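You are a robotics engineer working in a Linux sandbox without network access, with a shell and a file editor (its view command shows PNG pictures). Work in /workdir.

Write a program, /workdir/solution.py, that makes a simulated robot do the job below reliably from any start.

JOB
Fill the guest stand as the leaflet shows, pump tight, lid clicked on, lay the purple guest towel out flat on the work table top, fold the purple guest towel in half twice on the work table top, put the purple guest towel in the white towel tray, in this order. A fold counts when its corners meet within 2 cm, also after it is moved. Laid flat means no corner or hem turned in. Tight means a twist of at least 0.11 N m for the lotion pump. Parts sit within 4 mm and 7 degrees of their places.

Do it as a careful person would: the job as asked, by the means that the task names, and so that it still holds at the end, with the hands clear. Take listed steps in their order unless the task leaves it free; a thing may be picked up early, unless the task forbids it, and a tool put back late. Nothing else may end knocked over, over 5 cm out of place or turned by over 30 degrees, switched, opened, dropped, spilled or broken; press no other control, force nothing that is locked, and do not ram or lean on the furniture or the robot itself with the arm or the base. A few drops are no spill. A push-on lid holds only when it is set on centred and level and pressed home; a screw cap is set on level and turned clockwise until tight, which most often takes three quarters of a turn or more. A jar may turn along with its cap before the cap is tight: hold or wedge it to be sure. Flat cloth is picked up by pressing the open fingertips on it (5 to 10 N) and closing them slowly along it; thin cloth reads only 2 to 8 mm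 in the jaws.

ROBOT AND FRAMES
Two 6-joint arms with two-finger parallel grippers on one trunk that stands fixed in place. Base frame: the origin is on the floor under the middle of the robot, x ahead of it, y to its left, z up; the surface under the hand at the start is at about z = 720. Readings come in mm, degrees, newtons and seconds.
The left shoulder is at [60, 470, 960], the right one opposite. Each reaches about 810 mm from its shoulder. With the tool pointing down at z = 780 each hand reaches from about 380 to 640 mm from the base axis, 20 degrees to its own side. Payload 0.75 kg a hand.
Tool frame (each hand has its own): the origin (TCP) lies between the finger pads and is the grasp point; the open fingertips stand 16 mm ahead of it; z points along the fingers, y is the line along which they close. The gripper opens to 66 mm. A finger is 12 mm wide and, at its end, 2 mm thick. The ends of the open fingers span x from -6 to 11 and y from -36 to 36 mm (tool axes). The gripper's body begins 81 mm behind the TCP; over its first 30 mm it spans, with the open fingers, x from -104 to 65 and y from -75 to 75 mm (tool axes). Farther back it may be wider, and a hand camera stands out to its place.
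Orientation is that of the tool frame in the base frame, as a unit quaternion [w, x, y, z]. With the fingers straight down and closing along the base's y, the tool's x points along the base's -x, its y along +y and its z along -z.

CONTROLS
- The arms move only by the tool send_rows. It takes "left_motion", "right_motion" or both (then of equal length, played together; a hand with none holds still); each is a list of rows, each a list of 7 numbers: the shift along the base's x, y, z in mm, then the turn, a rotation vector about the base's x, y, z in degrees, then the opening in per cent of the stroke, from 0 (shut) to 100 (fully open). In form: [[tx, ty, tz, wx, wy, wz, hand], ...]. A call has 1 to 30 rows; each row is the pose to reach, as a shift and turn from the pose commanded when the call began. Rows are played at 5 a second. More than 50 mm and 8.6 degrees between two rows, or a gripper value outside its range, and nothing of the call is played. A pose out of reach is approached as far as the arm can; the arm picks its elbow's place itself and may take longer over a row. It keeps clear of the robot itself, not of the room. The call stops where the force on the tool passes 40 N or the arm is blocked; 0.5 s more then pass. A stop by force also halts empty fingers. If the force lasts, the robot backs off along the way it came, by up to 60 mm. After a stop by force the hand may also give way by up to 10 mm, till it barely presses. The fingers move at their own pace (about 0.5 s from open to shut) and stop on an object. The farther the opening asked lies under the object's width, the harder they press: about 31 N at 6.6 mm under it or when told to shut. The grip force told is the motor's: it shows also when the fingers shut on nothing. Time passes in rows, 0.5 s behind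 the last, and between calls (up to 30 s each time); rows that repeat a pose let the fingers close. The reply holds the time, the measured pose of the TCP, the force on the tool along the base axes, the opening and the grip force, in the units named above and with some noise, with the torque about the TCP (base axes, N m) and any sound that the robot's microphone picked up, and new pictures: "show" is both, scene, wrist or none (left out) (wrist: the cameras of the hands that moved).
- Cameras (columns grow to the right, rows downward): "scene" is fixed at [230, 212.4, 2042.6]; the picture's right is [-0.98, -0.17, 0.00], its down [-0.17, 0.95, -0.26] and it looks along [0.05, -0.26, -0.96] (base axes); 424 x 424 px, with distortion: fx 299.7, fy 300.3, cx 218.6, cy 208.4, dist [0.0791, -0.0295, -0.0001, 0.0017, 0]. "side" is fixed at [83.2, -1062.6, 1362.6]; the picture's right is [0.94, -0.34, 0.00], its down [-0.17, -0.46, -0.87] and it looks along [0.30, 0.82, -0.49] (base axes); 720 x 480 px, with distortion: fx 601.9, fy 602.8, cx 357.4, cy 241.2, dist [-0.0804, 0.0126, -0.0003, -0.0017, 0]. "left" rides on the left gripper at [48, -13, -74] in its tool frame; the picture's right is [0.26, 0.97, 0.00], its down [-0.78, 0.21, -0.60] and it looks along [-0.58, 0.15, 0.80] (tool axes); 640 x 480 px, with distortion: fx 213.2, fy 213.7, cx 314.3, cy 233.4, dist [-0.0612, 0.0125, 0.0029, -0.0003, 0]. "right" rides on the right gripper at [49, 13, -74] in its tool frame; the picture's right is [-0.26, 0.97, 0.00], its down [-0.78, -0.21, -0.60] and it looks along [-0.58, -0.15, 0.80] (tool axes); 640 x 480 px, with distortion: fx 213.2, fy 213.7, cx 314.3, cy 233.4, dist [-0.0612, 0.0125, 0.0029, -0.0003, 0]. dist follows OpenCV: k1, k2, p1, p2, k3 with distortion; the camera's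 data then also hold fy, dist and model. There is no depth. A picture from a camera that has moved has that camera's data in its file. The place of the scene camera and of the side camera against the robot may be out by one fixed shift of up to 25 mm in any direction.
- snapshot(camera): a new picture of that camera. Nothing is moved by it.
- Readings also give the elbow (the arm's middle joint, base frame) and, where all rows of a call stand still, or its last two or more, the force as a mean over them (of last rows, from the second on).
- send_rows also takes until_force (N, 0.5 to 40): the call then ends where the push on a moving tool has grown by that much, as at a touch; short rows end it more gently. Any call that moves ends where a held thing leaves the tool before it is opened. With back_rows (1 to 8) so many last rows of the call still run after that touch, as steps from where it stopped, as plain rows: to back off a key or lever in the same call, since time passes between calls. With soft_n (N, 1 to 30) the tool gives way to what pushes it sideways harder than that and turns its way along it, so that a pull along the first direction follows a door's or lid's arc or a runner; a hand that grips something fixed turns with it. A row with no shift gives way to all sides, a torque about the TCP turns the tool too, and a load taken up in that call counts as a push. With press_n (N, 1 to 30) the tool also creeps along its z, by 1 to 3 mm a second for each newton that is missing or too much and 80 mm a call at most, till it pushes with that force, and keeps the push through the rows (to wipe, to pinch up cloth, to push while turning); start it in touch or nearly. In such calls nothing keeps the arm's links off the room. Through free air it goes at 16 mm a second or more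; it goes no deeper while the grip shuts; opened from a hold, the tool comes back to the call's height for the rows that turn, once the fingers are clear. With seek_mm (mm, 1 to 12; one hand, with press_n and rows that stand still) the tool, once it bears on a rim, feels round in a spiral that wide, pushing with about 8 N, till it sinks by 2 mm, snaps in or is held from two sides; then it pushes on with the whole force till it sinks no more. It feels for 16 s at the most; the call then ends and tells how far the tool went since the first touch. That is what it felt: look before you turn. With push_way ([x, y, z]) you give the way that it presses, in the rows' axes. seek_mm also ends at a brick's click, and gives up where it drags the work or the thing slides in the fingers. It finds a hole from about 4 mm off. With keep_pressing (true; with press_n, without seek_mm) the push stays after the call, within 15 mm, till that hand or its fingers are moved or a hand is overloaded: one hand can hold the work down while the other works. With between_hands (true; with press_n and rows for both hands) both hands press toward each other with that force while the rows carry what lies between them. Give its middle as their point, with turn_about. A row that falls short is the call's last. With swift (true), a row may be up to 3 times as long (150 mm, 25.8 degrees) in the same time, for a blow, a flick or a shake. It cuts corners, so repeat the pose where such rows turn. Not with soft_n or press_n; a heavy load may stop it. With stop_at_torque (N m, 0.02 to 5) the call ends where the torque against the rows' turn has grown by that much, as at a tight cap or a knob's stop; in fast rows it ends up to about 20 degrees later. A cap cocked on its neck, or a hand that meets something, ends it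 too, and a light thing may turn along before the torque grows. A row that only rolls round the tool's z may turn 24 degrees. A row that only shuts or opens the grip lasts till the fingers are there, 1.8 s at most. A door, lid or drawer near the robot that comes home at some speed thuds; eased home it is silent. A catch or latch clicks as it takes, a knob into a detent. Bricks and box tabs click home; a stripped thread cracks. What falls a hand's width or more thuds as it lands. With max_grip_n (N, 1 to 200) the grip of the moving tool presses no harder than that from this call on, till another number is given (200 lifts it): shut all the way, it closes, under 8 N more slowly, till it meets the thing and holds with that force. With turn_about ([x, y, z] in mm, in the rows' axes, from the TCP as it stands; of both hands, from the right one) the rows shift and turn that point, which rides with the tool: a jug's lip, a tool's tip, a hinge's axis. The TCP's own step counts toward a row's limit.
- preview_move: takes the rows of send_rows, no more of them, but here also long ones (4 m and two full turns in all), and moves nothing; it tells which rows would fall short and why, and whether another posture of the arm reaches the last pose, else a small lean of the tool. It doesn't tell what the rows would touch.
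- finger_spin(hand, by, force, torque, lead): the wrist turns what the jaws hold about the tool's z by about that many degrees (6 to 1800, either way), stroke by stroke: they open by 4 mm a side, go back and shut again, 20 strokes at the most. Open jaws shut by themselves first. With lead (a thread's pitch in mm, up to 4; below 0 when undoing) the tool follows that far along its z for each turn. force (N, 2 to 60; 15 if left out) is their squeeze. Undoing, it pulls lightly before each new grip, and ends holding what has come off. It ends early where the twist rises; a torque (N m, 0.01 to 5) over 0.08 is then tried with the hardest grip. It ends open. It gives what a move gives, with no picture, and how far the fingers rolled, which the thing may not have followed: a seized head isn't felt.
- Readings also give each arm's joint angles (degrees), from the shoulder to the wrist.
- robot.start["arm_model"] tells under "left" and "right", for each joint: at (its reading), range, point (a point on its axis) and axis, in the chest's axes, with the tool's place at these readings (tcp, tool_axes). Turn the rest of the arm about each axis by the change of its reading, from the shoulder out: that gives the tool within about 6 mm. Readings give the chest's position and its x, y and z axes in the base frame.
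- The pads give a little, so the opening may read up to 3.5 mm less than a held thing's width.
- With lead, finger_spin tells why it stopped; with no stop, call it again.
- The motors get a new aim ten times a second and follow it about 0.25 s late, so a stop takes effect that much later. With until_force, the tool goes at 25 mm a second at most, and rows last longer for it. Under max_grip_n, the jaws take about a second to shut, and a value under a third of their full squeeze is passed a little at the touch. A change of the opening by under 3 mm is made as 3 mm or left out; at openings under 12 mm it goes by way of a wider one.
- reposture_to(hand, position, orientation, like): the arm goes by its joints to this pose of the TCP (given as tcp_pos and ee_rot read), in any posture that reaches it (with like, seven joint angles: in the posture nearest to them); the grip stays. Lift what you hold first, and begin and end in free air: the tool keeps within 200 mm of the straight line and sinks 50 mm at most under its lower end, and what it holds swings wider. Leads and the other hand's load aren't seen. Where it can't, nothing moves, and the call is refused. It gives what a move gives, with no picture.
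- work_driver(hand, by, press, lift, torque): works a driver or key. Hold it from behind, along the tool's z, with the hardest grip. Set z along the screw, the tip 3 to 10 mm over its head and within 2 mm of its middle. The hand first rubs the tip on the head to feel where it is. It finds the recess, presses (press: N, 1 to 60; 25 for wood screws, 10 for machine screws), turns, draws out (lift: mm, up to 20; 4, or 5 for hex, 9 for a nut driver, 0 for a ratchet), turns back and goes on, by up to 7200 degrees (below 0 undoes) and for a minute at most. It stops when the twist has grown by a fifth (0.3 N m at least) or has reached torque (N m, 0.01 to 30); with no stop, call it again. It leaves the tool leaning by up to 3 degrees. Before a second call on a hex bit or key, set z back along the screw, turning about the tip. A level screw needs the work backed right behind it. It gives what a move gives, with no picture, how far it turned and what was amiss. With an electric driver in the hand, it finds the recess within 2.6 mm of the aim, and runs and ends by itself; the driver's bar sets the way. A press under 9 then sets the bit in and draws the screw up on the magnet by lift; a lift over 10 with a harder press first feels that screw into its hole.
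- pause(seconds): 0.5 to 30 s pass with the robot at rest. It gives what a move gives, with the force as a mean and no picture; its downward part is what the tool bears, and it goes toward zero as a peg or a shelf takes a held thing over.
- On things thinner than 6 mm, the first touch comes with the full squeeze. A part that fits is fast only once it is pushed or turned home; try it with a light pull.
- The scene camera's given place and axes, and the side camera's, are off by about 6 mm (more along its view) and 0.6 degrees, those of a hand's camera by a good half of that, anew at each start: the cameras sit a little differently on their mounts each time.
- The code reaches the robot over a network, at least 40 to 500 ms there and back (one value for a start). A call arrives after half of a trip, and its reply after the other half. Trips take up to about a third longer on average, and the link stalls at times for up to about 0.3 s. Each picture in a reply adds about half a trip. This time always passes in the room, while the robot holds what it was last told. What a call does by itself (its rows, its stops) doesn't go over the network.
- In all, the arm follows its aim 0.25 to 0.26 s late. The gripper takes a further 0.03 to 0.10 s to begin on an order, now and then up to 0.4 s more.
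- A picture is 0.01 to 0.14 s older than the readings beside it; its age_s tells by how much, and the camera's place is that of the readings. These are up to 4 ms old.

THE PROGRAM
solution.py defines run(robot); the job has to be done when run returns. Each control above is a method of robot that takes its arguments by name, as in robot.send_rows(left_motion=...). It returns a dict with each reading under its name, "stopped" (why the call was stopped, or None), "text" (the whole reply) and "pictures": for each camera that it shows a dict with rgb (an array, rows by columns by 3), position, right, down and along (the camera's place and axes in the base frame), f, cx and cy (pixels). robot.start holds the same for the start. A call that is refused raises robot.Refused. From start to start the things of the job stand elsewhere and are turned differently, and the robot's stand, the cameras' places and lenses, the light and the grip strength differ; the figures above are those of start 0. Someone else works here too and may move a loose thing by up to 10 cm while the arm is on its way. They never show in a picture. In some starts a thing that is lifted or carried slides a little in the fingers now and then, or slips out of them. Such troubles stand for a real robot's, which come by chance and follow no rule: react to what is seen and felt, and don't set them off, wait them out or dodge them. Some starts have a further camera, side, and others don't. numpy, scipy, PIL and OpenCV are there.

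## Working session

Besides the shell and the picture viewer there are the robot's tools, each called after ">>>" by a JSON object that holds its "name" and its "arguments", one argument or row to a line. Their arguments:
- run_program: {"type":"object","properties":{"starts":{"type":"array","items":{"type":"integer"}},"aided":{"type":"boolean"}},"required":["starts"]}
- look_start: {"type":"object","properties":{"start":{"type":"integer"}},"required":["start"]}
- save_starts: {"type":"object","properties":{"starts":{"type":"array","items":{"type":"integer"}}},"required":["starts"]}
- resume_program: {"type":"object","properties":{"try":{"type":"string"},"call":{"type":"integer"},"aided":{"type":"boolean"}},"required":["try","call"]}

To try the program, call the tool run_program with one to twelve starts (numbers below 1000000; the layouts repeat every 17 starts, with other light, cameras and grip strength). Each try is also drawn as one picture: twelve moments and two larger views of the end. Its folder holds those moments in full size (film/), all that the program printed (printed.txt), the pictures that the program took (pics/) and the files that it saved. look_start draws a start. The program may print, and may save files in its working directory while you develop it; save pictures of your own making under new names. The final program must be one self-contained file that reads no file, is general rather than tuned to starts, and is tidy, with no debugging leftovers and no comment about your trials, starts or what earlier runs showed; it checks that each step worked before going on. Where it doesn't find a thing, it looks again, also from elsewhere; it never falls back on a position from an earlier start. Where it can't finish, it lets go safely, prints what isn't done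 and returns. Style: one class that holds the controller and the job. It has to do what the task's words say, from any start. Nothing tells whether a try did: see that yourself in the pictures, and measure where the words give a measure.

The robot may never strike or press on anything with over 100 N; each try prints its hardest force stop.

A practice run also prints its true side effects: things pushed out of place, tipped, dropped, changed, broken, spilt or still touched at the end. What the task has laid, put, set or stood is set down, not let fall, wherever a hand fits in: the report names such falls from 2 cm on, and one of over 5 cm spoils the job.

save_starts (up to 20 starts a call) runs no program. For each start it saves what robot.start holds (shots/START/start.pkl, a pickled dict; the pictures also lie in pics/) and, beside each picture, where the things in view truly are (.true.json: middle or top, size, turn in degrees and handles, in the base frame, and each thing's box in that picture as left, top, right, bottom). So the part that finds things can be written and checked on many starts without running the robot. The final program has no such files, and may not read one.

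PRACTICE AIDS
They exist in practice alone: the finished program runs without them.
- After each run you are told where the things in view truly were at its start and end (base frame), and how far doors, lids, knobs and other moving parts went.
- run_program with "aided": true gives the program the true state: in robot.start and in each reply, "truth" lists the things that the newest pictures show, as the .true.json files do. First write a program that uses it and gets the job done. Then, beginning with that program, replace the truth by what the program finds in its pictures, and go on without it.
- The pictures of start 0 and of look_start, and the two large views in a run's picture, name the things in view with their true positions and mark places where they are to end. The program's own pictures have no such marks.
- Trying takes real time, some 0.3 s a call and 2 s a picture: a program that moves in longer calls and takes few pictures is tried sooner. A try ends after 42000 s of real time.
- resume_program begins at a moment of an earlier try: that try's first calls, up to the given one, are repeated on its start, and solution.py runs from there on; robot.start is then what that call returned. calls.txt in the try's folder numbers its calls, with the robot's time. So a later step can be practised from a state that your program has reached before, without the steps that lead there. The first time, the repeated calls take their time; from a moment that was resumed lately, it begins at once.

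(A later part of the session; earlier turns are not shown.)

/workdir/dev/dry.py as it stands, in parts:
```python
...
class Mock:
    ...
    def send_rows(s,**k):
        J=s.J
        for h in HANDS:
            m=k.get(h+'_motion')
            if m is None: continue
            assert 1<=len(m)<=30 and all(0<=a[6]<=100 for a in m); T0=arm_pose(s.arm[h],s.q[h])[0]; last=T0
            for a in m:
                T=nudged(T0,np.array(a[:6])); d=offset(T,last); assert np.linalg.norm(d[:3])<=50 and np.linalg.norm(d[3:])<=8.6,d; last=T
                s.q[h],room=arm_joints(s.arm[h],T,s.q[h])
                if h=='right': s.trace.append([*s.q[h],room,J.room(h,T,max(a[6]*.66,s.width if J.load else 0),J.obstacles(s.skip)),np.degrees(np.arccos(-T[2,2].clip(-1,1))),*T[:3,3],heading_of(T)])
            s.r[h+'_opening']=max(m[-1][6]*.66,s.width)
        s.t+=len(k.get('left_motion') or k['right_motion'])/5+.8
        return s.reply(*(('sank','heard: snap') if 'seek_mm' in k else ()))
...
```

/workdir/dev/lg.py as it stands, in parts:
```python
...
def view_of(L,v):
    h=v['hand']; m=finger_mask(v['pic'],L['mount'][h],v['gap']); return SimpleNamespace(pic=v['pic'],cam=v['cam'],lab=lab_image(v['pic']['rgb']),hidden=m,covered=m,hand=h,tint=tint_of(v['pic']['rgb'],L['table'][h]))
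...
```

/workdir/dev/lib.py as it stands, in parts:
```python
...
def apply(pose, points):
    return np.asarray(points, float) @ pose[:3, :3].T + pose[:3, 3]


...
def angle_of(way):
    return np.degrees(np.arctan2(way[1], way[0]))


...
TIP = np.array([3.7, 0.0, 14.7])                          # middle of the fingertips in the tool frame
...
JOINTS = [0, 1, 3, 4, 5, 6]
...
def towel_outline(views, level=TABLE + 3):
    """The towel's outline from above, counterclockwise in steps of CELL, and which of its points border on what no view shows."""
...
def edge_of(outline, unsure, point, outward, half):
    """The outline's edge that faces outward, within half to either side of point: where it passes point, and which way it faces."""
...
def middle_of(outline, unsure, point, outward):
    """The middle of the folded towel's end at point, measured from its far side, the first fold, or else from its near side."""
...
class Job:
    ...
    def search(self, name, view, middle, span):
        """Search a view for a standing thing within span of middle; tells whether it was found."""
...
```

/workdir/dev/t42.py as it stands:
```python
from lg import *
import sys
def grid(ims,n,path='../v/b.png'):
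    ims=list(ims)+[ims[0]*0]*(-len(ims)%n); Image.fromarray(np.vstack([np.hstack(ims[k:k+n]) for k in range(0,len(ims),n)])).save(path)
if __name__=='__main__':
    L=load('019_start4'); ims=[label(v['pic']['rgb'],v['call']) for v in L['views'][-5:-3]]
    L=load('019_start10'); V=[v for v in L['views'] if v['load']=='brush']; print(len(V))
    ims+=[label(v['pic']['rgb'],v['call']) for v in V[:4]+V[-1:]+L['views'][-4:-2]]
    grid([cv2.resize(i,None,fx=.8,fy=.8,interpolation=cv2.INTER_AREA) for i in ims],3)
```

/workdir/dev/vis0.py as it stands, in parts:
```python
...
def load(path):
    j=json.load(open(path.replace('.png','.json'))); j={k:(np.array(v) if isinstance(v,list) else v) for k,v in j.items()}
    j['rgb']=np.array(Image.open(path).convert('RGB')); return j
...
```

```bash
cd /workdir/dev && python sm.py 053 | cut -c1-1200
```

```text
053_start17 STOP90 the torque grew by the amount asked STOP206 it sank and bears again, or is held from two sides 0.3@229 STOP234 the held thing left the tool STOP239 the arm was blocked (hand on the other arm) S MISS 0.36@255 lay02..:278 0.39@280 lay03.r:274 0.68@309 MISS STOP324 the arm would meet the other arm 0.64@334 lay13..:346 0.37@362 0.37@368 0.37@374 0.36@391 MISS lay02..:397 0.52@427 0.53@445 lay03..:279 0.96@474 0.96@481 0.96@488 0.36@506 lay13..:294 0.46@533 STOP535 joint 2 at its end (1 is at the shoulder) 0.46@540 lay23..:352 0.86@570 lay23..:356 0.87@598 lay10..:353 0.88@625 NOTE capped
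053_start19 NOTE the mug slipped 12 NOTE the pump slipped 58 0.3@68 lay02..:398 0.46@104 lay03..:272 0.99@131 STOP142 the held thing left the tool lay01.r:357 0.98@157 NOTE deep [ 0.6 14.6] 0.52@183 
   FOLD1 top-bottom L[-3, -3, 5] R[1, 4, 8] size [360.1 139.3] 0.94 NOTE aside [0. 0.] 7.6 NOTE h 121 NOTE short 4 len 185 
   FOLDED@200 spread 22.0 rel(2nd,3rd,top) [[-1, 5, 5], [-8, 2, 17], [-11, 19, 19]] 
   TRAY@211 spread 35.0 rel(2nd,3rd,top) [[-2, 4, 5], [-6, 0, 17], [-23, 26, 17]] 0.26@213 NOTE stowed [185.4 151.8] [100.  110.9 720. ]
053_start20 STOP116 the torque grew by the amount asked NOTE the dish would not go into its place 264 STOP306 it sank and bears again, or is held from two sides 0.3@330 0.3@336 lay02..:317 0.43@363 lay02..:356 0.46@391 STOP396 the held thing left the tool lay02..:374 0.44@417 lay02..:356 0.45@444 STOP462 the arm is stretched lay21.r:271 0.79@476 lay20..:384 0.52@505 lay20..:400 0.52@532 lay20..:393 0.5@558 lay20..:382 0.5@587 lay20..:371 0.49@615 STOP628 the held thing left the tool lay20..:364 0.5@644 STOP656 the held thing left the tool lay20.. STOP662 the arm is stretched STOP663 the arm is stretched S S S S S S S S S 0.49@678 STOP688 joint 2 at its end (1 is at the shoulder) STOP689 joint 2 at its end (1 is at the shoulder) S MISS lay20.. STOP705 the arm is stretched STOP706 the arm is stretched S S 0.45@713 0.45@719 NOTE capped
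053_start21 STOP182 the arm would meet the robot's body NOTE the right arm was stopped: the way is out of reach 183 STOP236 it sank and bears again, or is held from two sides 0.3@264 0.3@270 lay02..:399 0.49@304 lay03.r:267 0.86@331 lay10.r:342 0.77@363 lay10..:336 0.88@390 lay10..:332 0.96@416 lay23..:348 1.0@442 NOTE deep [11.6  9.1] NOTE near corner unseen right 0.52@467 
   FOLD1 top-bottom L[-2, -13, 16] R[4, -11, 3] size [382.3 137.8] 0.92 NOTE the first fold came out crooked 467 0.52@470 
   FOLD1 top-bottom L[-2, -13, 16] R[4, -11, 3] size [380.1 137.8] 0.92 NOTE aside [ 0. -0.] 6.5 NOTE h 126 NOTE short 2 len 180 
   FOLDED@485 spread 15.0 rel(2nd,3rd,top) [[5, -7, 3], [-9, -2, 2], [-6, 3, 16]] 0.28@496 NOTE stowed [186.7 145.8] [106.3 386.2 720. ] 0.29@508 NOTE stowed [192.6 153.6] [110.  384.2 720. ] 0.29@520 NOTE stowed [195.1 153.7] [107.  382.4 720. ] STOP524 the held thing left the tool 
   TRAY@532 spread 54.0 rel(2nd,3rd,top) [[6, 1, 4], [6, 1, 10], [-30, 41, 8]] 0.29@535 NOTE stowed [196.6 162.6] [104.7 107.  720. ] NOTE the towel's layers have shifted 535 MISS 0.29@545 NOTE stowed [196.9 161.9] [104.5 108.  720. ] NOTE the towel's layers have shifted 545 MISS 0.29@555 NOTE stowed [196.4 161.4] [104.5 107.9 720. ] NOTE the towel's layers have shifted 555 MISS 0.29@565 NOTE stowed [196.5 161.8] [104.4 107.9 720. ] NOTE given up the towel's layers have shifted
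053_start23 STOP210 it sank and bears again, or is held from two sides 0.3@236 STOP243 the held thing left the tool lay02..:397 0.48@271 STOP284 the held thing left the tool MISS lay03.r:261 0.84@305 lay10r.:352 0.99@334 lay23..:351 0.98@363 NOTE deep [-2.4  3.7] 0.51@388 
   FOLD1 top-bottom L[5, -12, 7] R[4, 0, 4] size [360.2 139.7] 0.94 NOTE aside [-0.  0.] 6.7 NOTE h 126 NOTE short -14 len 184 
   FOLDED@404 spread 21.0 rel(2nd,3rd,top) [[-1, 3, 6], [0, -18, 6], [-6, -8, 19]] 
   TRAY@417 spread 19.0 rel(2nd,3rd,top) [[-3, 5, 4], [-3, -14, 7], [-9, 0, 15]] 0.27@420 NOTE stowed [187.2 146.7] [ 89.1 100.1 720. ]
053_start25 STOP216 it sank and bears again, or is held from two sides 0.3@243 lay02..:397 0.5@278 STOP291 the held thing left the tool MISS lay03.r:279 0.97@313 lay10r.:353 0.99@339 lay23..:351 0.98@366 NOTE deep [11.4 14.6] 0.52@391 
   FOLD1 top-bottom L[-1, -23, 8] R[-6, -2, 6] size [365.9 139.3] 0.95 NOTE aside [ 0. -0.] 7.6 NOTE h 124 NOTE short -8 len 189 
   FOLDED@407 spread 35.0 rel(2nd,3rd,top) [[-5, -2, 5], [-4, -35, 0], [-6, -28, 14]] NOTE the second fold came out crooked 407 0.29@411 
   FOLD1 top-bottom L[-5, -2, 5] R[-2, 7, 14] size [197.  142.1] 0.95 0.29@415 STOP428 the held thing left the tool STOP432 the held thing left the tool 0.2@442 0.38@460 lay02..:301 0.46@486 lay03.. STOP504 the arm is stretched:254 0.5@513 lay02.. STOP534 the arm would meet the robot's body STOP535 the arm would meet the robot's body 0.47@539 lay01.. STOP559 the force on the tool passed its limit at 45 N (the readings are from after the stop):346 0.85@567 lay32.. STOP586 the arm is stretched STOP587 the arm is stretched 0.72@596 0.72@603 0.49@619 NOTE capped
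053_start27 STOP115 the torque grew by the amount asked STOP136 the force on the tool changed by as much as was asked S S 0.3@278 lay02..:398 0.54@315 lay03..:270 0.99@343 STOP356 the held thing left the tool lay10..:355 0.98@372 STOP384 the held thing left the tool NOTE deep [17.3 10. ] 0.53@398 
   FOLD1 top-bottom L[5, -15, 10] R[13, 3, 15] size [366.5 143.8] 0.93 NOTE aside [0. 0.] 6.4 NOTE h 127 NOTE short 12 len 179 
   FOLDED@413 spread 32.0 rel(2nd,3rd,top) [[11, 2, 10], [-4, 23, 12], [-7, 28, 27]] 
   TRAY@425 spread 41.0 rel(2nd,3rd,top) [[12, 2, 11], [-5, 23, 10], [-15, 33, 24]] 0.27@428 NOTE stowed [186.7 155. ] [ 93.4 107.2 720. ]
053_start28 STOP111 the torque grew by the amount asked STOP228 the force on the tool changed by as much as was asked S 0.3@265 lay32r.:276 0.57@291 lay01..:325 0.9@318 lay32..:356 0.96@346 lay01..:349 0.97@374 lay32..:356 0.98@402 NOTE deep [12.1 11.3] 0.51@429 
   FOLD1 top-bottom L[-7, -25, 10] R[9, -1, 17] size [364.6 138.5] 0.95 NOTE aside [0. 0.] 6.7 NOTE h 123 NOTE short -7 len 173 
   FOLDED@446 spread 19.0 rel(2nd,3rd,top) [[3, -2, 13], [9, 7, 14], [18, -5, 20]] STOP451 the held thing left the tool 
   TRAY@459 spread 25.0 rel(2nd,3rd,top) [[8, -6, 12], [16, 5, 12], [25, 0, 18]] 0.27@462 NOTE stowed [181.9 150.9] [117.   95.5 720. ] STOP467 the force on the tool passed its limit at 47 N (the readings are from after the stop) 0.19@475 NOTE stowed [126.  168.5] [102.  109.4 720. ] NOTE the towel's layers have shifted 475 STOP483 the force on the tool passed its limit at 42 N (the readings are from after the stop) 
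   TRAY@486 spread 22.0 rel(2nd,3rd,top) [[7, -4, 11], [14, 17, 25], [16, 11, 33]] 0.16@488 NOTE stowed [114.3 174.5] [120.2 100.2 720. ] MISS 0.21@500 NOTE stowed [148.7 157.5] [117.8 100.6 720. ] MISS 0.21@511 NOTE stowed [149.3 156.4] [116.2 100.9 720. ] NOTE the towel's layers have shifted 511 MISS 0.21@521 NOTE stowed [149.9 154.7] [115.6 101.1 720. ] NOTE the towel's layers have shifted 521 MISS STOP530 joint 5 at its end (1 is at the shoulder) NOTE given up the left arm was stopped: the way is out of reach
053_start30 STOP116 the torque grew by the amount asked STOP243 it sank and bears again, or is held from two sides 0.3@270 0.31@274 0.31@280 STOP282 the force on the tool passed its limit at 40 N (the readings are from after the stop) STOP284 the force on the tool passed its limit at 40 N (the readings are from after the stop) S MISS 0.34@304 STOP313 the force on the tool passed its limit at 46 N (the readings are from after the stop) lay13..:277 0.51@329 lay10..:258 0.5@356 lay21rr:279 0.82@384 lay23.r:330 0.84@414 lay10..:362 0.98@444 NOTE deep [23.3 12. ] 0.53@468 
   FOLD1 top-bottom L[21, -17, 14] R[15, 9, 19] size [364.7 149.7] 0.92 NOTE aside [-0.  0.] 6.9 NOTE h 124 NOTE short 8 len 174 
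   FOLDED@484 spread 25.0 rel(2nd,3rd,top) [[11, 6, 10], [9, 18, 13], [-5, 24, 10]] 
   TRAY@496 spread 33.0 rel(2nd,3rd,top) [[16, 3, 11], [16, 17, 13], [-3, 30, 3]] 0.28@499 NOTE stowed [184.4 157.5] [ 94.  109.3 720. ]
053_start31 NOTE the dish has tipped in the fingers 215 STOP249 it sank and bears again, or is held from two sides 0.3@277 STOP291 the held thing left the tool 0.22@302 0.22@308 0.27@324 0.27@330 0.23@346 0.25@365 lay23..:276 0.65@394 lay13..:406 0.57@424 lay10..:349 0.99@454 STOP460 the held thing left the tool lay23.. STOP476 the arm would meet the robot's body:357 0.99@482 NOTE deep [1.  9.3] 0.51@508 
   FOLD1 top-bottom L[-1, -15, 13] R[-8, 3, 8] size [357.3 142.4] 0.94 NOTE aside [-0.  0.] 10.0 NOTE h 133 NOTE short -16 len 189 
   FOLDED@525 spread 30.0 rel(2nd,3rd,top) [[-8, 3, 5], [3, -25, 0], [3, -18, 19]] NOTE the second fold came out crooked 525 0.28@528 
   FOLD1 top-bottom L[-8, 3, 5] R[0, 7, 19] size [194.6 148.6] 0.92 0.28@531 lay12.r STOP553 the arm is stretched STOP554 the arm is stretched 0.36@562 STOP565 joint 2 at its end (1 is at the shoulder) lay31.. STOP585 the arm would meet the robot's body STOP586 the arm would meet the robot's body 0.66@590 0.53@608 lay31.. STOP628 the arm is stretched STOP632 the force on the tool passed its limit at 43 N (the readings are from after the stop):404 0.43@639 NOTE capped
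053_start32 STOP109 the torque grew by the amount asked STOP259 it sank and bears again, or is held from two sides 0.3@283 0.3@289 STOP296 the held thing left the tool lay03.r:275 0.66@319 lay01.r:352 0.84@352 lay32..:351 1.0@380 NOTE deep [11.3 16.3] 0.51@405 
   FOLD1 top-bottom L[2, -15, 23] R[1, -5, 13] size [365.1 141.5] 0.94 NOTE aside [0. 0.] 6.6 NOTE h 122 NOTE short 4 len 176 
   FOLDED@421 spread 18.0 rel(2nd,3rd,top) [[-1, -4, 7], [-12, 5, 11], [-10, 12, 25]] 
   TRAY@433 spread 26.0 rel(2nd,3rd,top) [[0, -1, 8], [-10, 15, 12], [-13, 21, 25]] 0.27@436 NOTE stowed [186.5 150.4] [ 80.4 108.9 720. ]
053_start33 NOTE the dish would not go into its place 274 STOP312 it sank and bears again, or is held from two sides STOP339 the arm is stretched S 0.3@345 lay02..:287 0.44@372 STOP378 the held thing left the tool lay32..:327 0.85@399 lay01..:359 0.84@427 lay32.. STOP448 the force on the tool passed its limit at 42 N (the readings are from after the stop):354 0.84@454 lay32.. STOP479 the force on the tool passed its limit at 44 N (the readings are from after the stop):357 STOP484 the arm is stretched 0.98@490 lay01.. STOP512 the force on the tool passed its limit at 48 N (the readings are from after the stop):356 0.81@519 lay01.. STOP537 joint 5 at its end (1 is at the shoulder) STOP543 the force on the tool passed its limit at 48 N (the readings are from after the stop):381 0.86@549 STOP563 the arm is stretched STOP566 the arm is stretched S 0.87@572 lay32.. STOP591 joint 5 at its end (1 is at the shoulder):345 0.92@602 STOP607 the held thing left the tool lay32.. STOP619 joint 5 at its end (1 is at the shoulder) STOP626 the force on the tool passed its limit at 42 N (the readings are from after the stop):365 0.86@631 STOP643 the held thing left the tool lay32.. STOP649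 joint 5 at
```

```bash
cd /workdir/dev
cat lg.py | head -40; cat t76.py t77.py t65.py; pip list 2>/dev/null | head -30; nproc
```

```text
from lib import *
from dv import show,sheet,pickle,json,glob,Image,bundle,marks
def load(run):
    d=f'/workdir/runs/{run}'; L=pickle.load(open(d+'/log.pkl','rb'))
    F={c:sorted(glob.glob(f'{d}/pics/*_{c}.png'),key=lambda f:int(f.split('/')[-1].split('_')[0])) for c in('left','right','scene','side')}
    n={c:sum(1 for l in L['log'] if c in l['reply']['pictures']) for c in F}; F={c:F[c][len(F[c])-n[c]:] for c in F}
    for l in L['log']:
        for c,p in l['reply']['pictures'].items(): p['rgb']=np.array(Image.open(F[c].pop(0)).convert('RGB'))
    for v in L['views']:
        ls=[l for l in L['log'][:v['call']] if v['hand'] in l['reply']['pictures']]
        v['pic']=(ls[-1]['reply'] if ls else L['start'])['pictures'][v['hand']]
    return L
def view_of(L,v):
    h=v['hand']; m=finger_mask(v['pic'],L['mount'][h],v['gap']); return SimpleNamespace(pic=v['pic'],cam=v['cam'],lab=lab_image(v['pic']['rgb']),hidden=m,covered=m,hand=h,tint=tint_of(v['pic']['rgb'],L['table'][h]))
def closeup(pic,cam,c,S,n=250,up=(0,0,1)):
    a=unit(c-cam[:3,3]); r=unit(np.cross(a,up)); dn=np.cross(a,r)
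    g=np.linspace(-S,S,n); P=c+g[None,:,None]*r+g[:,None,None]*dn
    return cv2.remap(pic['rgb'],project(pic,cam,P).astype(np.float32),None,cv2.INTER_CUBIC)
def label(im,t): 
    im=np.ascontiguousarray(im); cv2.putText(im,str(t),(2,12),0,.45,(0,0,0),3); cv2.putText(im,str(t),(2,12),0,.45,(255,255,255)); return im
NAMES={'mug':'tooth mug','flask':'lotion flask','pot':'cotton wool pot','dish':'round soap dish','soap':'round rose soap','pump':'lotion pump','lid':'wooden pot lid','brush':'guest toothbrush','towel':'purple guest towel','stand':'guest stand','blue tray':'toiletries tray','white tray':'white towel tray'}
def shot(s):
    r=SimpleNamespace(start=pickle.load(open(f'/workdir/shots/{s}/start.pkl','rb'))); T={}
    r.snapshot=lambda camera:r.start
    for f in glob.glob(f'/workdir/shots/{s}/**/*.true.json',recursive=True):
        j=json.load(open(f))
        for t in (j if isinstance(j,list) else j['things']): T[t['name']]=t
    return Job(r),T
def to_est(J,T,board='blue tray'):
    t=T[NAMES[board]]; return J.board(board)@inverse(board_pose([*t['centre'][:2],t['yaw']+90]))
# top-down mosaics at 'seen' calls: run:call,call ...
from lg import *
from t42 import grid
import sys,os
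X0,X1,Y0,Y1=eval(os.environ.get('B','190,640,-400,200')); R=float(os.environ.get('R',1.6))
G=np.stack(np.meshgrid(np.arange(X1,X0,-R),np.arange(Y1,Y0,-R),indexing='ij'),-1); P=np.dstack([G,np.full(G.shape[:2],float(os.environ.get('Z',724)))])
ims=[]
for a in sys.argv[1:]:
    run,cs=a.split(':'); L=load(run)
    for c in map(int,cs.split(',')):
        V=[v for v in L['views'] if c-int(os.environ.get('K',3))<=v['call']<=c]; acc=np.zeros((*G.shape[:2],3)); W=np.zeros(G.shape[:2])+1e-9
        if len(V)>1 and 'K' not in os.environ: V=[v for v in V if v['cam'][2,3]>950] or V
        for v in V:
            w=view_of(L,v); px=project(w.pic,w.cam,P); s=unit(w.cam[:3,3]-P)[...,2]**12*(sample(1-w.hidden,px,cv2.BORDER_CONSTANT)>0); acc+=s[...,None]*sample(w.pic['rgb'],px); W+=s
        im=(acc/W[...,None]).astype(np.uint8)
        t=V[-1]['truth'].get('purple guest towel')
        if t and 'N' not in os.environ:
            for k,p in enumerate(t['own_corners']): cv2.putText(im,str(k),(int((Y1-p[1])/R)-3,int((X1-p[0])/R)+4),0,.4,(255,255,0))
        ims.append(label(im,'%s:%d %s'%(run[9:],c,t and t['lies_open'])))
    del L
grid(ims,int(os.environ.get('W',4)))
# wrist pictures: run:calls ... (crop around the fingers)
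from t42 import *
import os
ims=[]; sc=float(os.environ.get('S',.7)); cams=os.environ.get('CAM','left,right').split(','); a,b,c,d=eval(os.environ.get('CR','20,400,90,550'))
for x in sys.argv[1:]:
    run,cs=x.split(':'); L=load(run)
    for k in map(int,cs.split(',')):
        for cam,p in L['log'][k-1]['reply']['pictures'].items():
            if cam in cams: ims.append(label(cv2.resize(p['rgb'][a:b,c:d],None,fx=sc,fy=sc,interpolation=cv2.INTER_AREA),f'{run[9:]}:{k} {cam}'))
    del L
print(len(ims)); grid(ims,int(os.environ.get('W',4)))
import pickle,sys,numpy as np
np.set_printoptions(suppress=True,precision=0,linewidth=200)
for a in sys.argv[1:]:
    run,lo,hi=a.split(':'); L=pickle.load(open(f'../runs/{run}/log.pkl','rb')); print(a)
    for k in range(int(lo),int(hi)+1):
        l=L['log'][k-1]; r=l['reply']
        for h in('left','right'):
            if h+'_motion' in l['args']:
                m=l['args'][h+'_motion']; print(k,h[0],len(m),np.array(m[-1]),'->',np.array(r[h+'_tcp_pos']),np.array(r[h+'_joint angles'])[[0,1,3,4,5,6]],np.array(r[h+'_force']),[x[:10]+x[48:150] for x in r['text'].split('\n') if ('reach' in x or 'stop' in x) and h in x][:1] or '')
2
```

```bash
cd /workdir/dev && cat > t80.py <<'EOF'
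# fold 2 trace: truth corners at every call with truth
import pickle,sys,re,glob,numpy as np
np.set_printoptions(suppress=True,precision=0,linewidth=220)
for d in sorted(glob.glob('../runs/%s_*'%sys.argv[1])):
    txt=open(d+'/log.txt').read(); m=re.search(r'FOLDED SPREAD \S+ (\d+)',txt)
    if not m: continue
    n=int(m.group(1)); L=pickle.load(open(d+'/log.pkl','rb')); print(d[-7:]); first=None
    for k in range(n-13,n+1):
        r=L['log'][k-1]['reply']; t=[t for t in r.get('truth') or [] if t['name'].startswith('purple')]
        if not t or 'left_tcp_pos' not in r or not r['pictures']: continue
        c=np.array(t[0]['own_corners'])
        if first is None: o=np.argsort(c[:,1]); o=sorted(o[:2],key=lambda k:c[k,2])+sorted(o[2:],key=lambda k:-c[k,2]); first=c[o[0]].copy(); first[2]=720
        print(' ',k,'tcp',np.array(r['left_tcp_pos'])-first,'gap',r['left_opening'],*(c[o]-first),'box',np.array(t[0]['size']).round())
EOF
python t80.py 053
```

```text
start19Traceback (most recent call last):
  File "/workdir/dev/t80.py", line 13, in <module>
    print(' ',k,'tcp',np.array(r['left_tcp_pos'])-first,'gap',r['left_opening'],*(c[o]-first),'box',np.array(t[0]['size']).round())
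                                                                                                             ~~~~^^^^^^^^
KeyError: 'size'
```

```bash
cd /workdir/dev && sed -i "s/,'box',np.array(t\[0\]\['size'\]).round())/,'mid',np.array(t[0]['centre'])-first)/" t80.py && python t80.py 053; python - <<'EOF'
import pickle
L=pickle.load(open('/workdir/runs/053_start23/log.pkl','rb'))
print([t for t in L['log'][403]['reply']['truth'] if 'towel' in t['name']])
EOF
```

```text
start19
  189 tcp [ 11. 334.  18.] gap 55.1 [ 0.  0. 11.] [ 1.  4. 19.] [-59. 332.   8.] [-57. 336.   3.] mid [ 37. 180.   6.]
  191 tcp [ 10. 329.  42.] gap 7.6 [ 3. 10. 11.] [ 5. 15. 19.] [-51. 343.  41.] [-47. 347.  30.] mid [ 33. 194.  10.]
  192 tcp [  9. 350. 129.] gap 7.6 [-24. 159.  11.] [-23. 164.  19.] [-58. 355. 125.] [-57. 350. 115.] mid [ 12. 307.  35.]
  193 tcp [ 28. 210.  37.] gap 7.6 [-21. 149.  11.] [-21. 153.  18.] [-37. 216.  37.] [-32. 220.  26.] mid [ 21. 250.  13.]
  196 tcp [ 32. 171. 115.] gap 41.8 [-21. 145.   7.] [-22. 150.  12.] [-29. 147.  24.] [-32. 164.  26.] mid [ 22. 245.  12.]
  199 tcp [ 11. 331. 149.] gap 66.1 [-21. 145.   7.] [-22. 150.  12.] [-29. 147.  24.] [-32. 164.  26.] mid [ 22. 245.  12.]
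start21
  472 tcp [ 69. 340. 168.] gap 64.3 [ 0.  0. 14.] [  4. -11.  17.] [  9. 332.  20.] [ 11. 345.   4.] mid [ 69. 164.   6.]
  474 tcp [ 74. 323.  22.] gap 52.4 [ 0.  0. 14.] [  4. -11.  17.] [ 14. 332.  19.] [ 14. 342.   6.] mid [ 70. 164.   6.]
  476 tcp [ 73. 321.  41.] gap 6.5 [ 0.  8. 14.] [ 5. -1. 17.] [ 13. 332.  48.] [ 25. 351.  19.] mid [ 70. 174.   9.]
  477 tcp [ 72. 318. 143.] gap 6.5 [ -4. 144.  14.] [  0. 134.  17.] [ 13. 318. 152.] [ 31. 355. 127.] mid [ 69. 271.  38.]
  478 tcp [ 52. 167.  47.] gap 6.5 [ -4. 131.  12.] [  1. 123.  16.] [ -8. 155.  55.] [  5. 197.  26.] mid [ 61. 210.  14.]
  481 tcp [ 44. 125. 123.] gap 42.2 [ -6. 129.   7.] [ -1. 122.  10.] [-15. 127.   9.] [-12. 132.  23.] mid [ 61. 206.  12.]
  484 tcp [ 68. 292. 164.] gap 66.0 [ -6. 129.   7.] [ -1. 122.  10.] [-15. 127.   9.] [-12. 132.  23.] mid [ 61. 206.  12.]
start23
  393 tcp [ 86. 328.  20.] gap 53.2 [ 0.  0. 12.] [ 5.  0. 16.] [ 27. 339.  11.] [ 21. 350.   4.] mid [ 77. 169.   7.]
  395 tcp [ 84. 325.  42.] gap 6.7 [ 1. 12. 10.] [ 3. 14. 15.] [ 29. 335.  57.] [ 31. 356.  37.] mid [ 77. 182.  10.]
  396 tcp [ 80. 297. 141.] gap 6.4 [  2. 121.  10.] [  4. 124.  15.] [ 25. 306. 154.] [ 29. 329. 143.] mid [ 79. 254.  39.]
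  397 tcp [ 63. 147.  55.] gap 6.4 [  1. 120.   6.] [  3. 123.  11.] [  5. 149.  62.] [ 13. 180.  43.] mid [ 73. 195.  17.]
  400 tcp [ 49. 120. 126.] gap 41.7 [  1. 120.   4.] [  0. 123.  10.] [  1. 102.  10.] [ -5. 112.  23.] mid [ 72. 190.  13.]
  403 tcp [ 76. 273. 152.] gap 65.8 [  1. 120.   4.] [  0. 123.  10.] [  1. 102.  10.] [ -5. 112.  23.] mid [ 72. 190.  13.]
start25
  396 tcp [ 78. 314.  22.] gap 54.8 [0. 0. 7.] [-6. -2. 13.] [ 16. 337.  12.] [ 17. 356.   3.] mid [ 69. 171.   6.]
  398 tcp [ 77. 310.  43.] gap 7.6 [-1. 18.  7.] [-5. 16. 13.] [ 29. 357.  35.] [ 34. 363.  12.] mid [ 70. 188.  10.]
  399 tcp [ 72. 317. 140.] gap 7.6 [  0. 157.   7.] [ -5. 155.  13.] [ 20. 359. 137.] [ 27. 369. 114.] mid [ 71. 285.  41.]
  400 tcp [ 60. 162.  55.] gap 7.6 [  1. 149.   6.] [ -4. 147.  12.] [  9. 203.  47.] [ 15. 211.  26.] mid [ 67. 218.  16.]
  403 tcp [ 44. 131. 133.] gap 42.1 [  1. 149.   3.] [ -4. 147.   8.] [ -3. 114.   3.] [ -5. 121.  17.] mid [ 66. 211.  12.]
  406 tcp [ 55. 276. 148.] gap 65.9 [  1. 149.   3.] [ -4. 147.   8.] [ -3. 114.   3.] [ -5. 121.  17.] mid [ 66. 211.  12.]
start27
  400 tcp [ 79. 351. 155.] gap 65.8 [0. 0. 4.] [13.  3. 19.] [ 18. 337.  13.] [ 13. 352.   3.] mid [ 77. 174.   7.]
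  402 tcp [ 74. 334.  19.] gap 53.3 [0. 0. 4.] [13.  3. 19.] [ 21. 337.  19.] [ 14. 352.   3.] mid [ 78. 174.   7.]
  404 tcp [ 75. 328.  36.] gap 6.4 [ 0. 12.  4.] [13. 14. 17.] [ 23. 345.  38.] [ 37. 361.  13.] mid [ 77. 186.   9.]
  405 tcp [ 76. 335. 143.] gap 6.4 [-10. 153.   4.] [  3. 154.  17.] [ 16. 333. 150.] [ 33. 368. 116.] mid [ 74. 288.  39.]
  406 tcp [ 49. 193.  37.] gap 6.4 [ -8. 145.   4.] [  4. 146.  18.] [ -9. 193.  42.] [  7. 231.  24.] mid [ 67. 234.  15.]
  409 tcp [ 40. 149. 114.] gap 41.4 [ -4. 141.   4.] [  7. 143.  14.] [ -8. 164.  16.] [-11. 169.  31.] mid [ 68. 229.  13.]
  412 tcp [ 74. 310. 159.] gap 65.9 [ -4. 141.   4.] [  7. 143.  14.] [ -8. 164.  16.] [-11. 169.  31.] mid [ 68. 229.  13.]
start28
  435 tcp [ 75. 340.  18.] gap 54.5 [0. 0. 8.] [ 9. -1. 25.] [  8. 329.  22.] [ 17. 352.  12.] mid [ 71. 170.   7.]
  437 tcp [ 75. 336.  40.] gap 6.7 [-1. 19.  9.] [ 8. 18. 24.] [  7. 342.  35.] [ 28. 370.  24.] mid [ 71. 189.   9.]
  438 tcp [ 78. 313. 136.] gap 6.4 [ -3. 133.   9.] [  6. 132.  24.] [ 12. 289. 131.] [ 31. 347. 124.] mid [ 69. 267.  36.]
  439 tcp [ 74. 166.  36.] gap 6.4 [ -4. 130.   6.] [  5. 129.  23.] [  8. 142.  31.] [ 22. 188.  27.] mid [ 69. 212.  15.]
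  442 tcp [ 59. 123. 123.] gap 41.5 [ -4. 129.   4.] [ -1. 127.  17.] [  5. 136.  18.] [ 14. 124.  24.] mid [ 70. 210.  13.]
  445 tcp [ 41. 304. 154.] gap 66.1 [ -4. 129.   4.] [ -1. 127.  17.] [  5. 136.  18.] [ 14. 124.  24.] mid [ 70. 210.  13.]
start30
  473 tcp [ 84. 329.  21.] gap 53.5 [0. 0. 5.] [15.  9. 24.] [ 35. 334.  24.] [ 14. 350.  10.] mid [ 79. 172.   7.]
  475 tcp [ 85. 326.  41.] gap 6.9 [ 1. 11.  5.] [17. 21. 24.] [ 30. 340.  43.] [ 31. 364.   8.] mid [ 79. 185.   9.]
  476 tcp [ 86. 342. 140.] gap 6.9 [  1. 160.   5.] [ 17. 169.  24.] [ 31. 337. 144.] [ 47. 394. 113.] mid [ 82. 299.  37.]
  477 tcp [ 62. 196.  42.] gap 6.9 [ -1. 153.   5.] [ 15. 161.  24.] [ 13. 184.  36.] [ 29. 226.  50.] mid [ 78. 238.  15.]
  480 tcp [ 47. 148. 123.] gap 42.2 [  0. 147.   4.] [ 11. 153.  14.] [  9. 165.  17.] [ -5. 171.  14.] mid [ 78. 231.  13.]
  483 tcp [ 70. 310. 165.] gap 66.0 [  0. 147.   4.] [ 11. 153.  14.] [  9. 165.  17.] [ -5. 171.  14.] mid [ 78. 231.  13.]
start31
  514 tcp [ 43. 342.  20.] gap 54.1 [0. 0. 7.] [-8.  3. 15.] [-20. 342.  16.] [-18. 356.   3.] mid [ 51. 179.   6.]
  516 tcp [ 43. 340.  41.] gap 10.0 [-1. 11.  8.] [-9. 14. 15.] [-19. 346.  46.] [-15. 364.  25.] mid [ 50. 190.   9.]
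  517 tcp [ 38. 319. 147.] gap 10.0 [-13. 117.   8.] [-21. 120.  15.] [-26. 322. 150.] [-19. 345. 138.] mid [ 41. 263.  39.]
  518 tcp [ 49. 147.  61.] gap 10.0 [-13. 117.   7.] [-22. 120.  14.] [ -9. 148.  70.] [ -5. 172.  46.] mid [ 46. 196.  17.]
  521 tcp [ 46. 131. 119.] gap 42.2 [-14. 117.   3.] [-22. 120.   8.] [-11.  92.   3.] [-11.  99.  22.] mid [ 46. 192.  12.]
  524 tcp [ 45. 276. 139.] gap 66.0 [-14. 117.   3.] [-22. 120.   8.] [-11.  92.   3.] [-11.  99.  22.] mid [ 46. 192.  12.]
start32
  410 tcp [ 42. 334.  20.] gap 53.8 [0. 0. 3.] [ 1. -5. 16.] [-20. 336.  25.] [-21. 351.   3.] mid [ 53. 176.   6.]
  412 tcp [ 42. 332.  40.] gap 6.6 [ 0. 17.  4.] [ 1. 13. 16.] [-25. 349.  39.] [ -8. 367.  10.] mid [ 51. 194.  10.]
  413 tcp [ 45. 312. 136.] gap 6.6 [ -5. 131.   4.] [ -4. 127.  16.] [-24. 309. 141.] [  8. 358. 111.] mid [ 48. 271.  37.]
  414 tcp [ 48. 166.  38.] gap 6.6 [ -2. 122.   4.] [ -2. 118.  15.] [-15. 140.  38.] [ -2. 195.  28.] mid [ 52. 213.  14.]
  417 tcp [ 49. 119. 121.] gap 41.6 [ -2. 120.   3.] [ -3. 116.  10.] [-14. 125.  14.] [-12. 132.  28.] mid [ 53. 209.  12.]
  420 tcp [ 46. 289. 170.] gap 63.7 [ -2. 120.   3.] [ -3. 116.  10.] [-14. 125.  14.] [-12. 132.  28.] mid [ 53. 209.  12.]
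[{'name': 'purple guest towel', 'centre': [372.0, -36.0, 733.0], 'corners': [[301.0, -124.0, 730.0], [429.0, -130.0, 753.0], [447.0, 43.0, 747.0], [311.0, 58.0, 741.0]], 'top_z': 754.0, 'own_corners': [[300.0, -103.0, 730.0], [301.0, -124.0, 730.0], [295.0, -114.0, 743.0], [301.0, -106.0, 724.0]], 'lies_open': 0.27}, {'name': 'guest towel tray', 'top': [455.0, 297.0, 725.0], 'size': [217.0, 227.0], 'yaw': -102.0}, {'name': 'white towel tray', 'centre': [455.0, 297.0, 735.0], 'size': [225.0, 235.0, 30.0], 'yaw': -102.0, 'tilt': 0, 'foot_top_z': [720.0, 750.0]}]
```

```bash
cd /workdir/dev && cat > t81.py <<'EOF'
from lg import *
import re,sys
np.set_printoptions(suppress=True,precision=0,linewidth=220)
for d in sorted(glob.glob('../runs/%s_*'%sys.argv[1])):
    txt=open(d+'/log.txt').read(); m=re.search(r'FOLDED SPREAD \S+ (\d+)',txt)
    if not m: continue
    n=int(m.group(1)); L=load(d[8:]); print(d[-7:])
    for v in L['views']:
        if not n-8<=v['call']<=n-3: continue
        c=np.array(v['truth']['purple guest towel']['own_corners']); 
        if v['call']==n-8: o=np.argsort(c[:,1])[:2]
        e=np.array([c[o,0].mean()+68,c[o,1].min()]); w=view_of(L,v); seen=towel_outline([w],726); ed=edge_of(*seen,e,np.array([0,-1.]),45); r=L['log'][v['call']-1]
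        mm=r['args'].get('left_motion')
        print(' ',v['call'],'tips',apply(v['pose'],TIP),'lean %.0f'%np.degrees(np.arccos(-v['pose'][2,2])),'true end',e,'seen-true',ed and middle_of(*seen,*ed)-e,ed and round(angle_of(ed[1])+90),'cmd',mm and np.array(mm[-1][:3]),'F',np.array(r['reply'].get('left_force',[0])),np.array(r['reply'].get('left_joint angles',[0]*7))[JOINTS])
    del L
EOF
python t81.py 053
```

```text
start19
  192 tips [294.  54. 841.] lean 0 true end [ 344. -142.] seen-true [-27.  15.] 6 cmd [-4. 23. 88.] F [-2.  3. -1.] [60. 34. 80. -2. 66. 74.]
  193 tips [309. -91. 750.] lean 12 true end [ 347. -152.] seen-true [-23.  15.] 8 cmd [  18. -142.  -87.] F [ 3. -6.  0.] [65. 64. 43. -2. 62. 78.]
start21
  477 tips [362.  62. 846.] lean 0 true end [ 359. -122.] seen-true [-14. -11.] -6 cmd [ -3.   2. 100.] F [-2.  3. -1.] [52. 36. 75.  4. 68. 55.]
  478 tips [341. -91. 748.] lean 12 true end [ 360. -133.] seen-true [-9. -5.] 0 cmd [ -22. -154.  -92.] F [-4.  7. -0.] [62. 62. 44.  4. 60. 62.]
start23
  396 tips [378.  70. 846.] lean 1 true end [ 371. -105.] seen-true [-12.  -9.] -9 cmd [ -9. -25. 101.] F [ 2. -2. -1.] [51. 36. 74.  0. 68. 48.]
  397 tips [361. -84. 759.] lean 13 true end [ 370. -106.] seen-true [-7. -8.] -4 cmd [ -17. -152.  -83.] F [-1.  2. -1.] [60. 61. 44.  2. 61. 53.]
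start25
  399 tips [341.  69. 844.] lean 0 true end [ 334. -102.] seen-true [ -8. -19.] -4 cmd [-7. 10. 95.] F [-0.  1. -2.] [56. 32. 82. -0. 61. 53.]
  400 tips [331. -86. 756.] lean 8 true end [ 336. -110.] seen-true [ -9. -12.] -4 cmd [ -11. -157.  -80.] F [  4. -10.  -1.] [64. 62. 42.  0. 63. 62.]
start27
  405 tips [361.  68. 847.] lean 0 true end [ 360. -113.] seen-true [-21.  -8.] -9 cmd [  0.   7. 104.] F [-4.  5. -2.] [53. 37. 74. -3. 70. 55.]
  406 tips [336. -79. 746.] lean 12 true end [ 361. -121.] seen-true [-18. -16.] -6 cmd [ -28. -145.  -99.] F [ 0. -2. -1.] [63. 61. 49. -2. 58. 55.]
start28
  438 tips [346.  65. 843.] lean 1 true end [ 346. -116.] seen-true [-17.  -4.] -2 cmd [  1. -23.  98.] F [-3.  3. -2.] [55. 37. 74. -2. 71. 47.]
  439 tips [344. -84. 745.] lean 12 true end [ 344. -119.] seen-true [ 0. -1.] 0 cmd [  -3. -149.  -90.] F [  8. -16.  -4.] [63. 66. 38. -3. 66. 57.]
start30
  476 tips [358.   8. 844.] lean 0 true end [ 350. -181.] seen-true [-19.  -4.] -12 cmd [ 2. 19. 98.] F [-1.  1. -1.] [58. 46. 56. -1. 76. 55.]
  477 tips [ 338. -143.  744.] lean 28 true end [ 348. -188.] seen-true [ 0. -9.] -8 cmd [ -27. -151.  -94.] F [ 1. -1.  0.] [66. 63. 48. -2. 39. 57.]
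start31
  517 tips [301.  78. 853.] lean 0 true end [ 327. -121.] seen-true [-2. -2.] 2 cmd [ -6. -19. 103.] F [ 0.  0. -0.] [58. 29. 86. -3. 66. 61.]
  518 tips [ 317. -100.  772.] lean 14 true end [ 326. -121.] seen-true [-8. -7.] 0 cmd [  11. -173.  -81.] F [ 0.  1. -0.] [65. 62. 43. -1. 65. 64.]
start32
  413 tips [343.  61. 842.] lean 1 true end [ 366. -126.] seen-true [-8. -3.] 5 cmd [  1. -17.  96.] F [-2.  2. -1.] [56. 36. 76. -1. 68. 56.]
  414 tips [350. -87. 742.] lean 15 true end [ 368. -135.] seen-true [-7.  0.] 5 cmd [   4. -148.  -92.] F [  5. -10.  -2.] [63. 61. 49. -2. 54. 66.]
```

```bash
cd /workdir/dev && CAM=left S=1.0 W=3 CR=60,420,120,520 python t77.py 053_start27:405,406,409 053_start25:399,400,403 053_start32:413,414,417
```

```text
9
```

View /workdir/v/b.png

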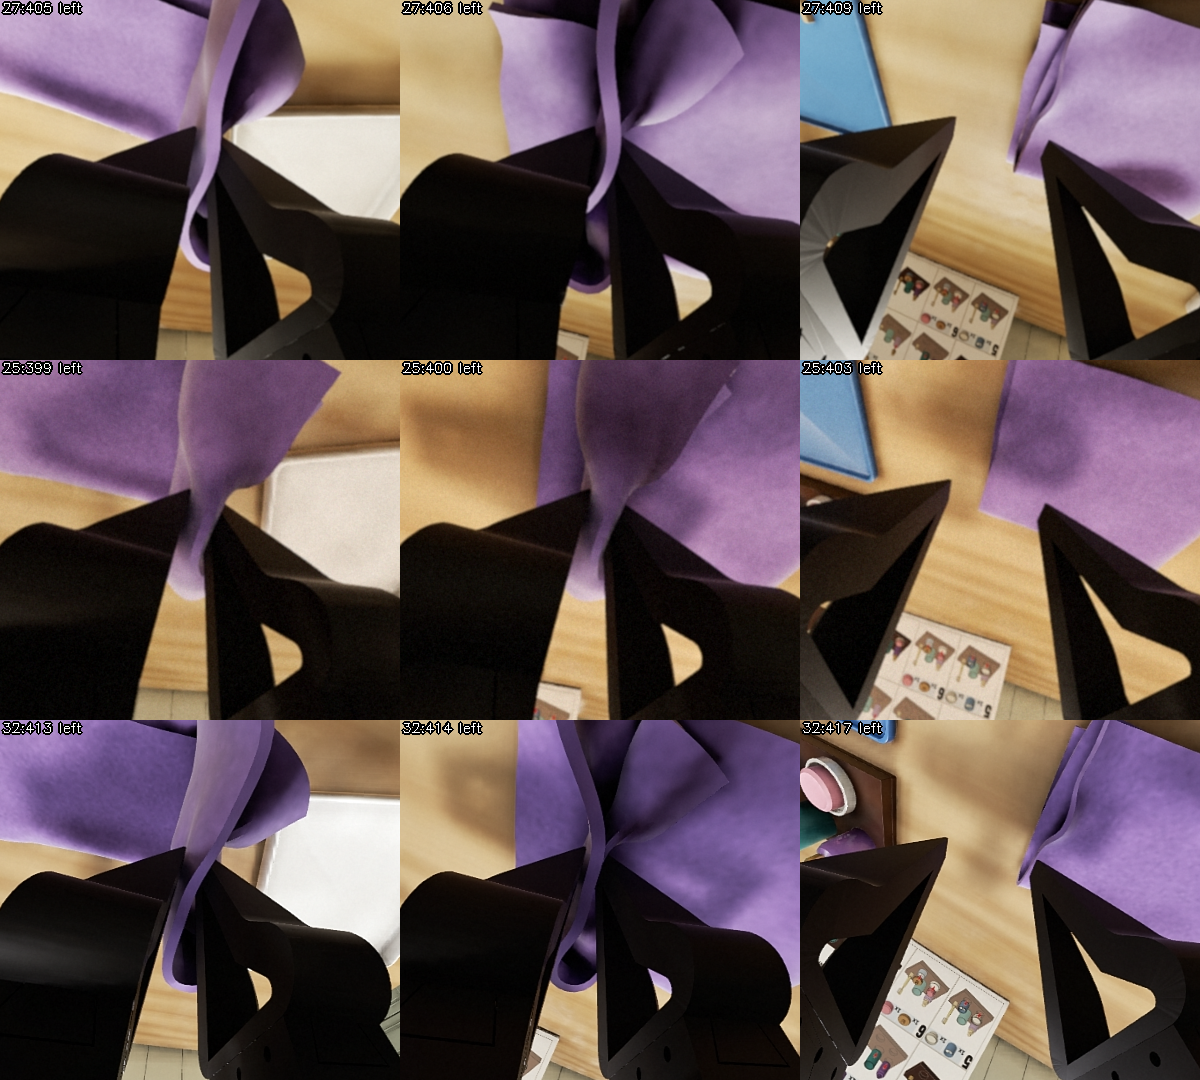

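```bash
cd /workdir/dev && B=190,660,-330,260 R=2.0 W=5 python t76.py 053_start33:399,427,454,490,519 053_start17:474,570,598 053_start21:363,390,416 053_start32:352 053_start30:414 053_start28:318,346,374 053_start20:363,391,476,505
```

```text
(no output)
```

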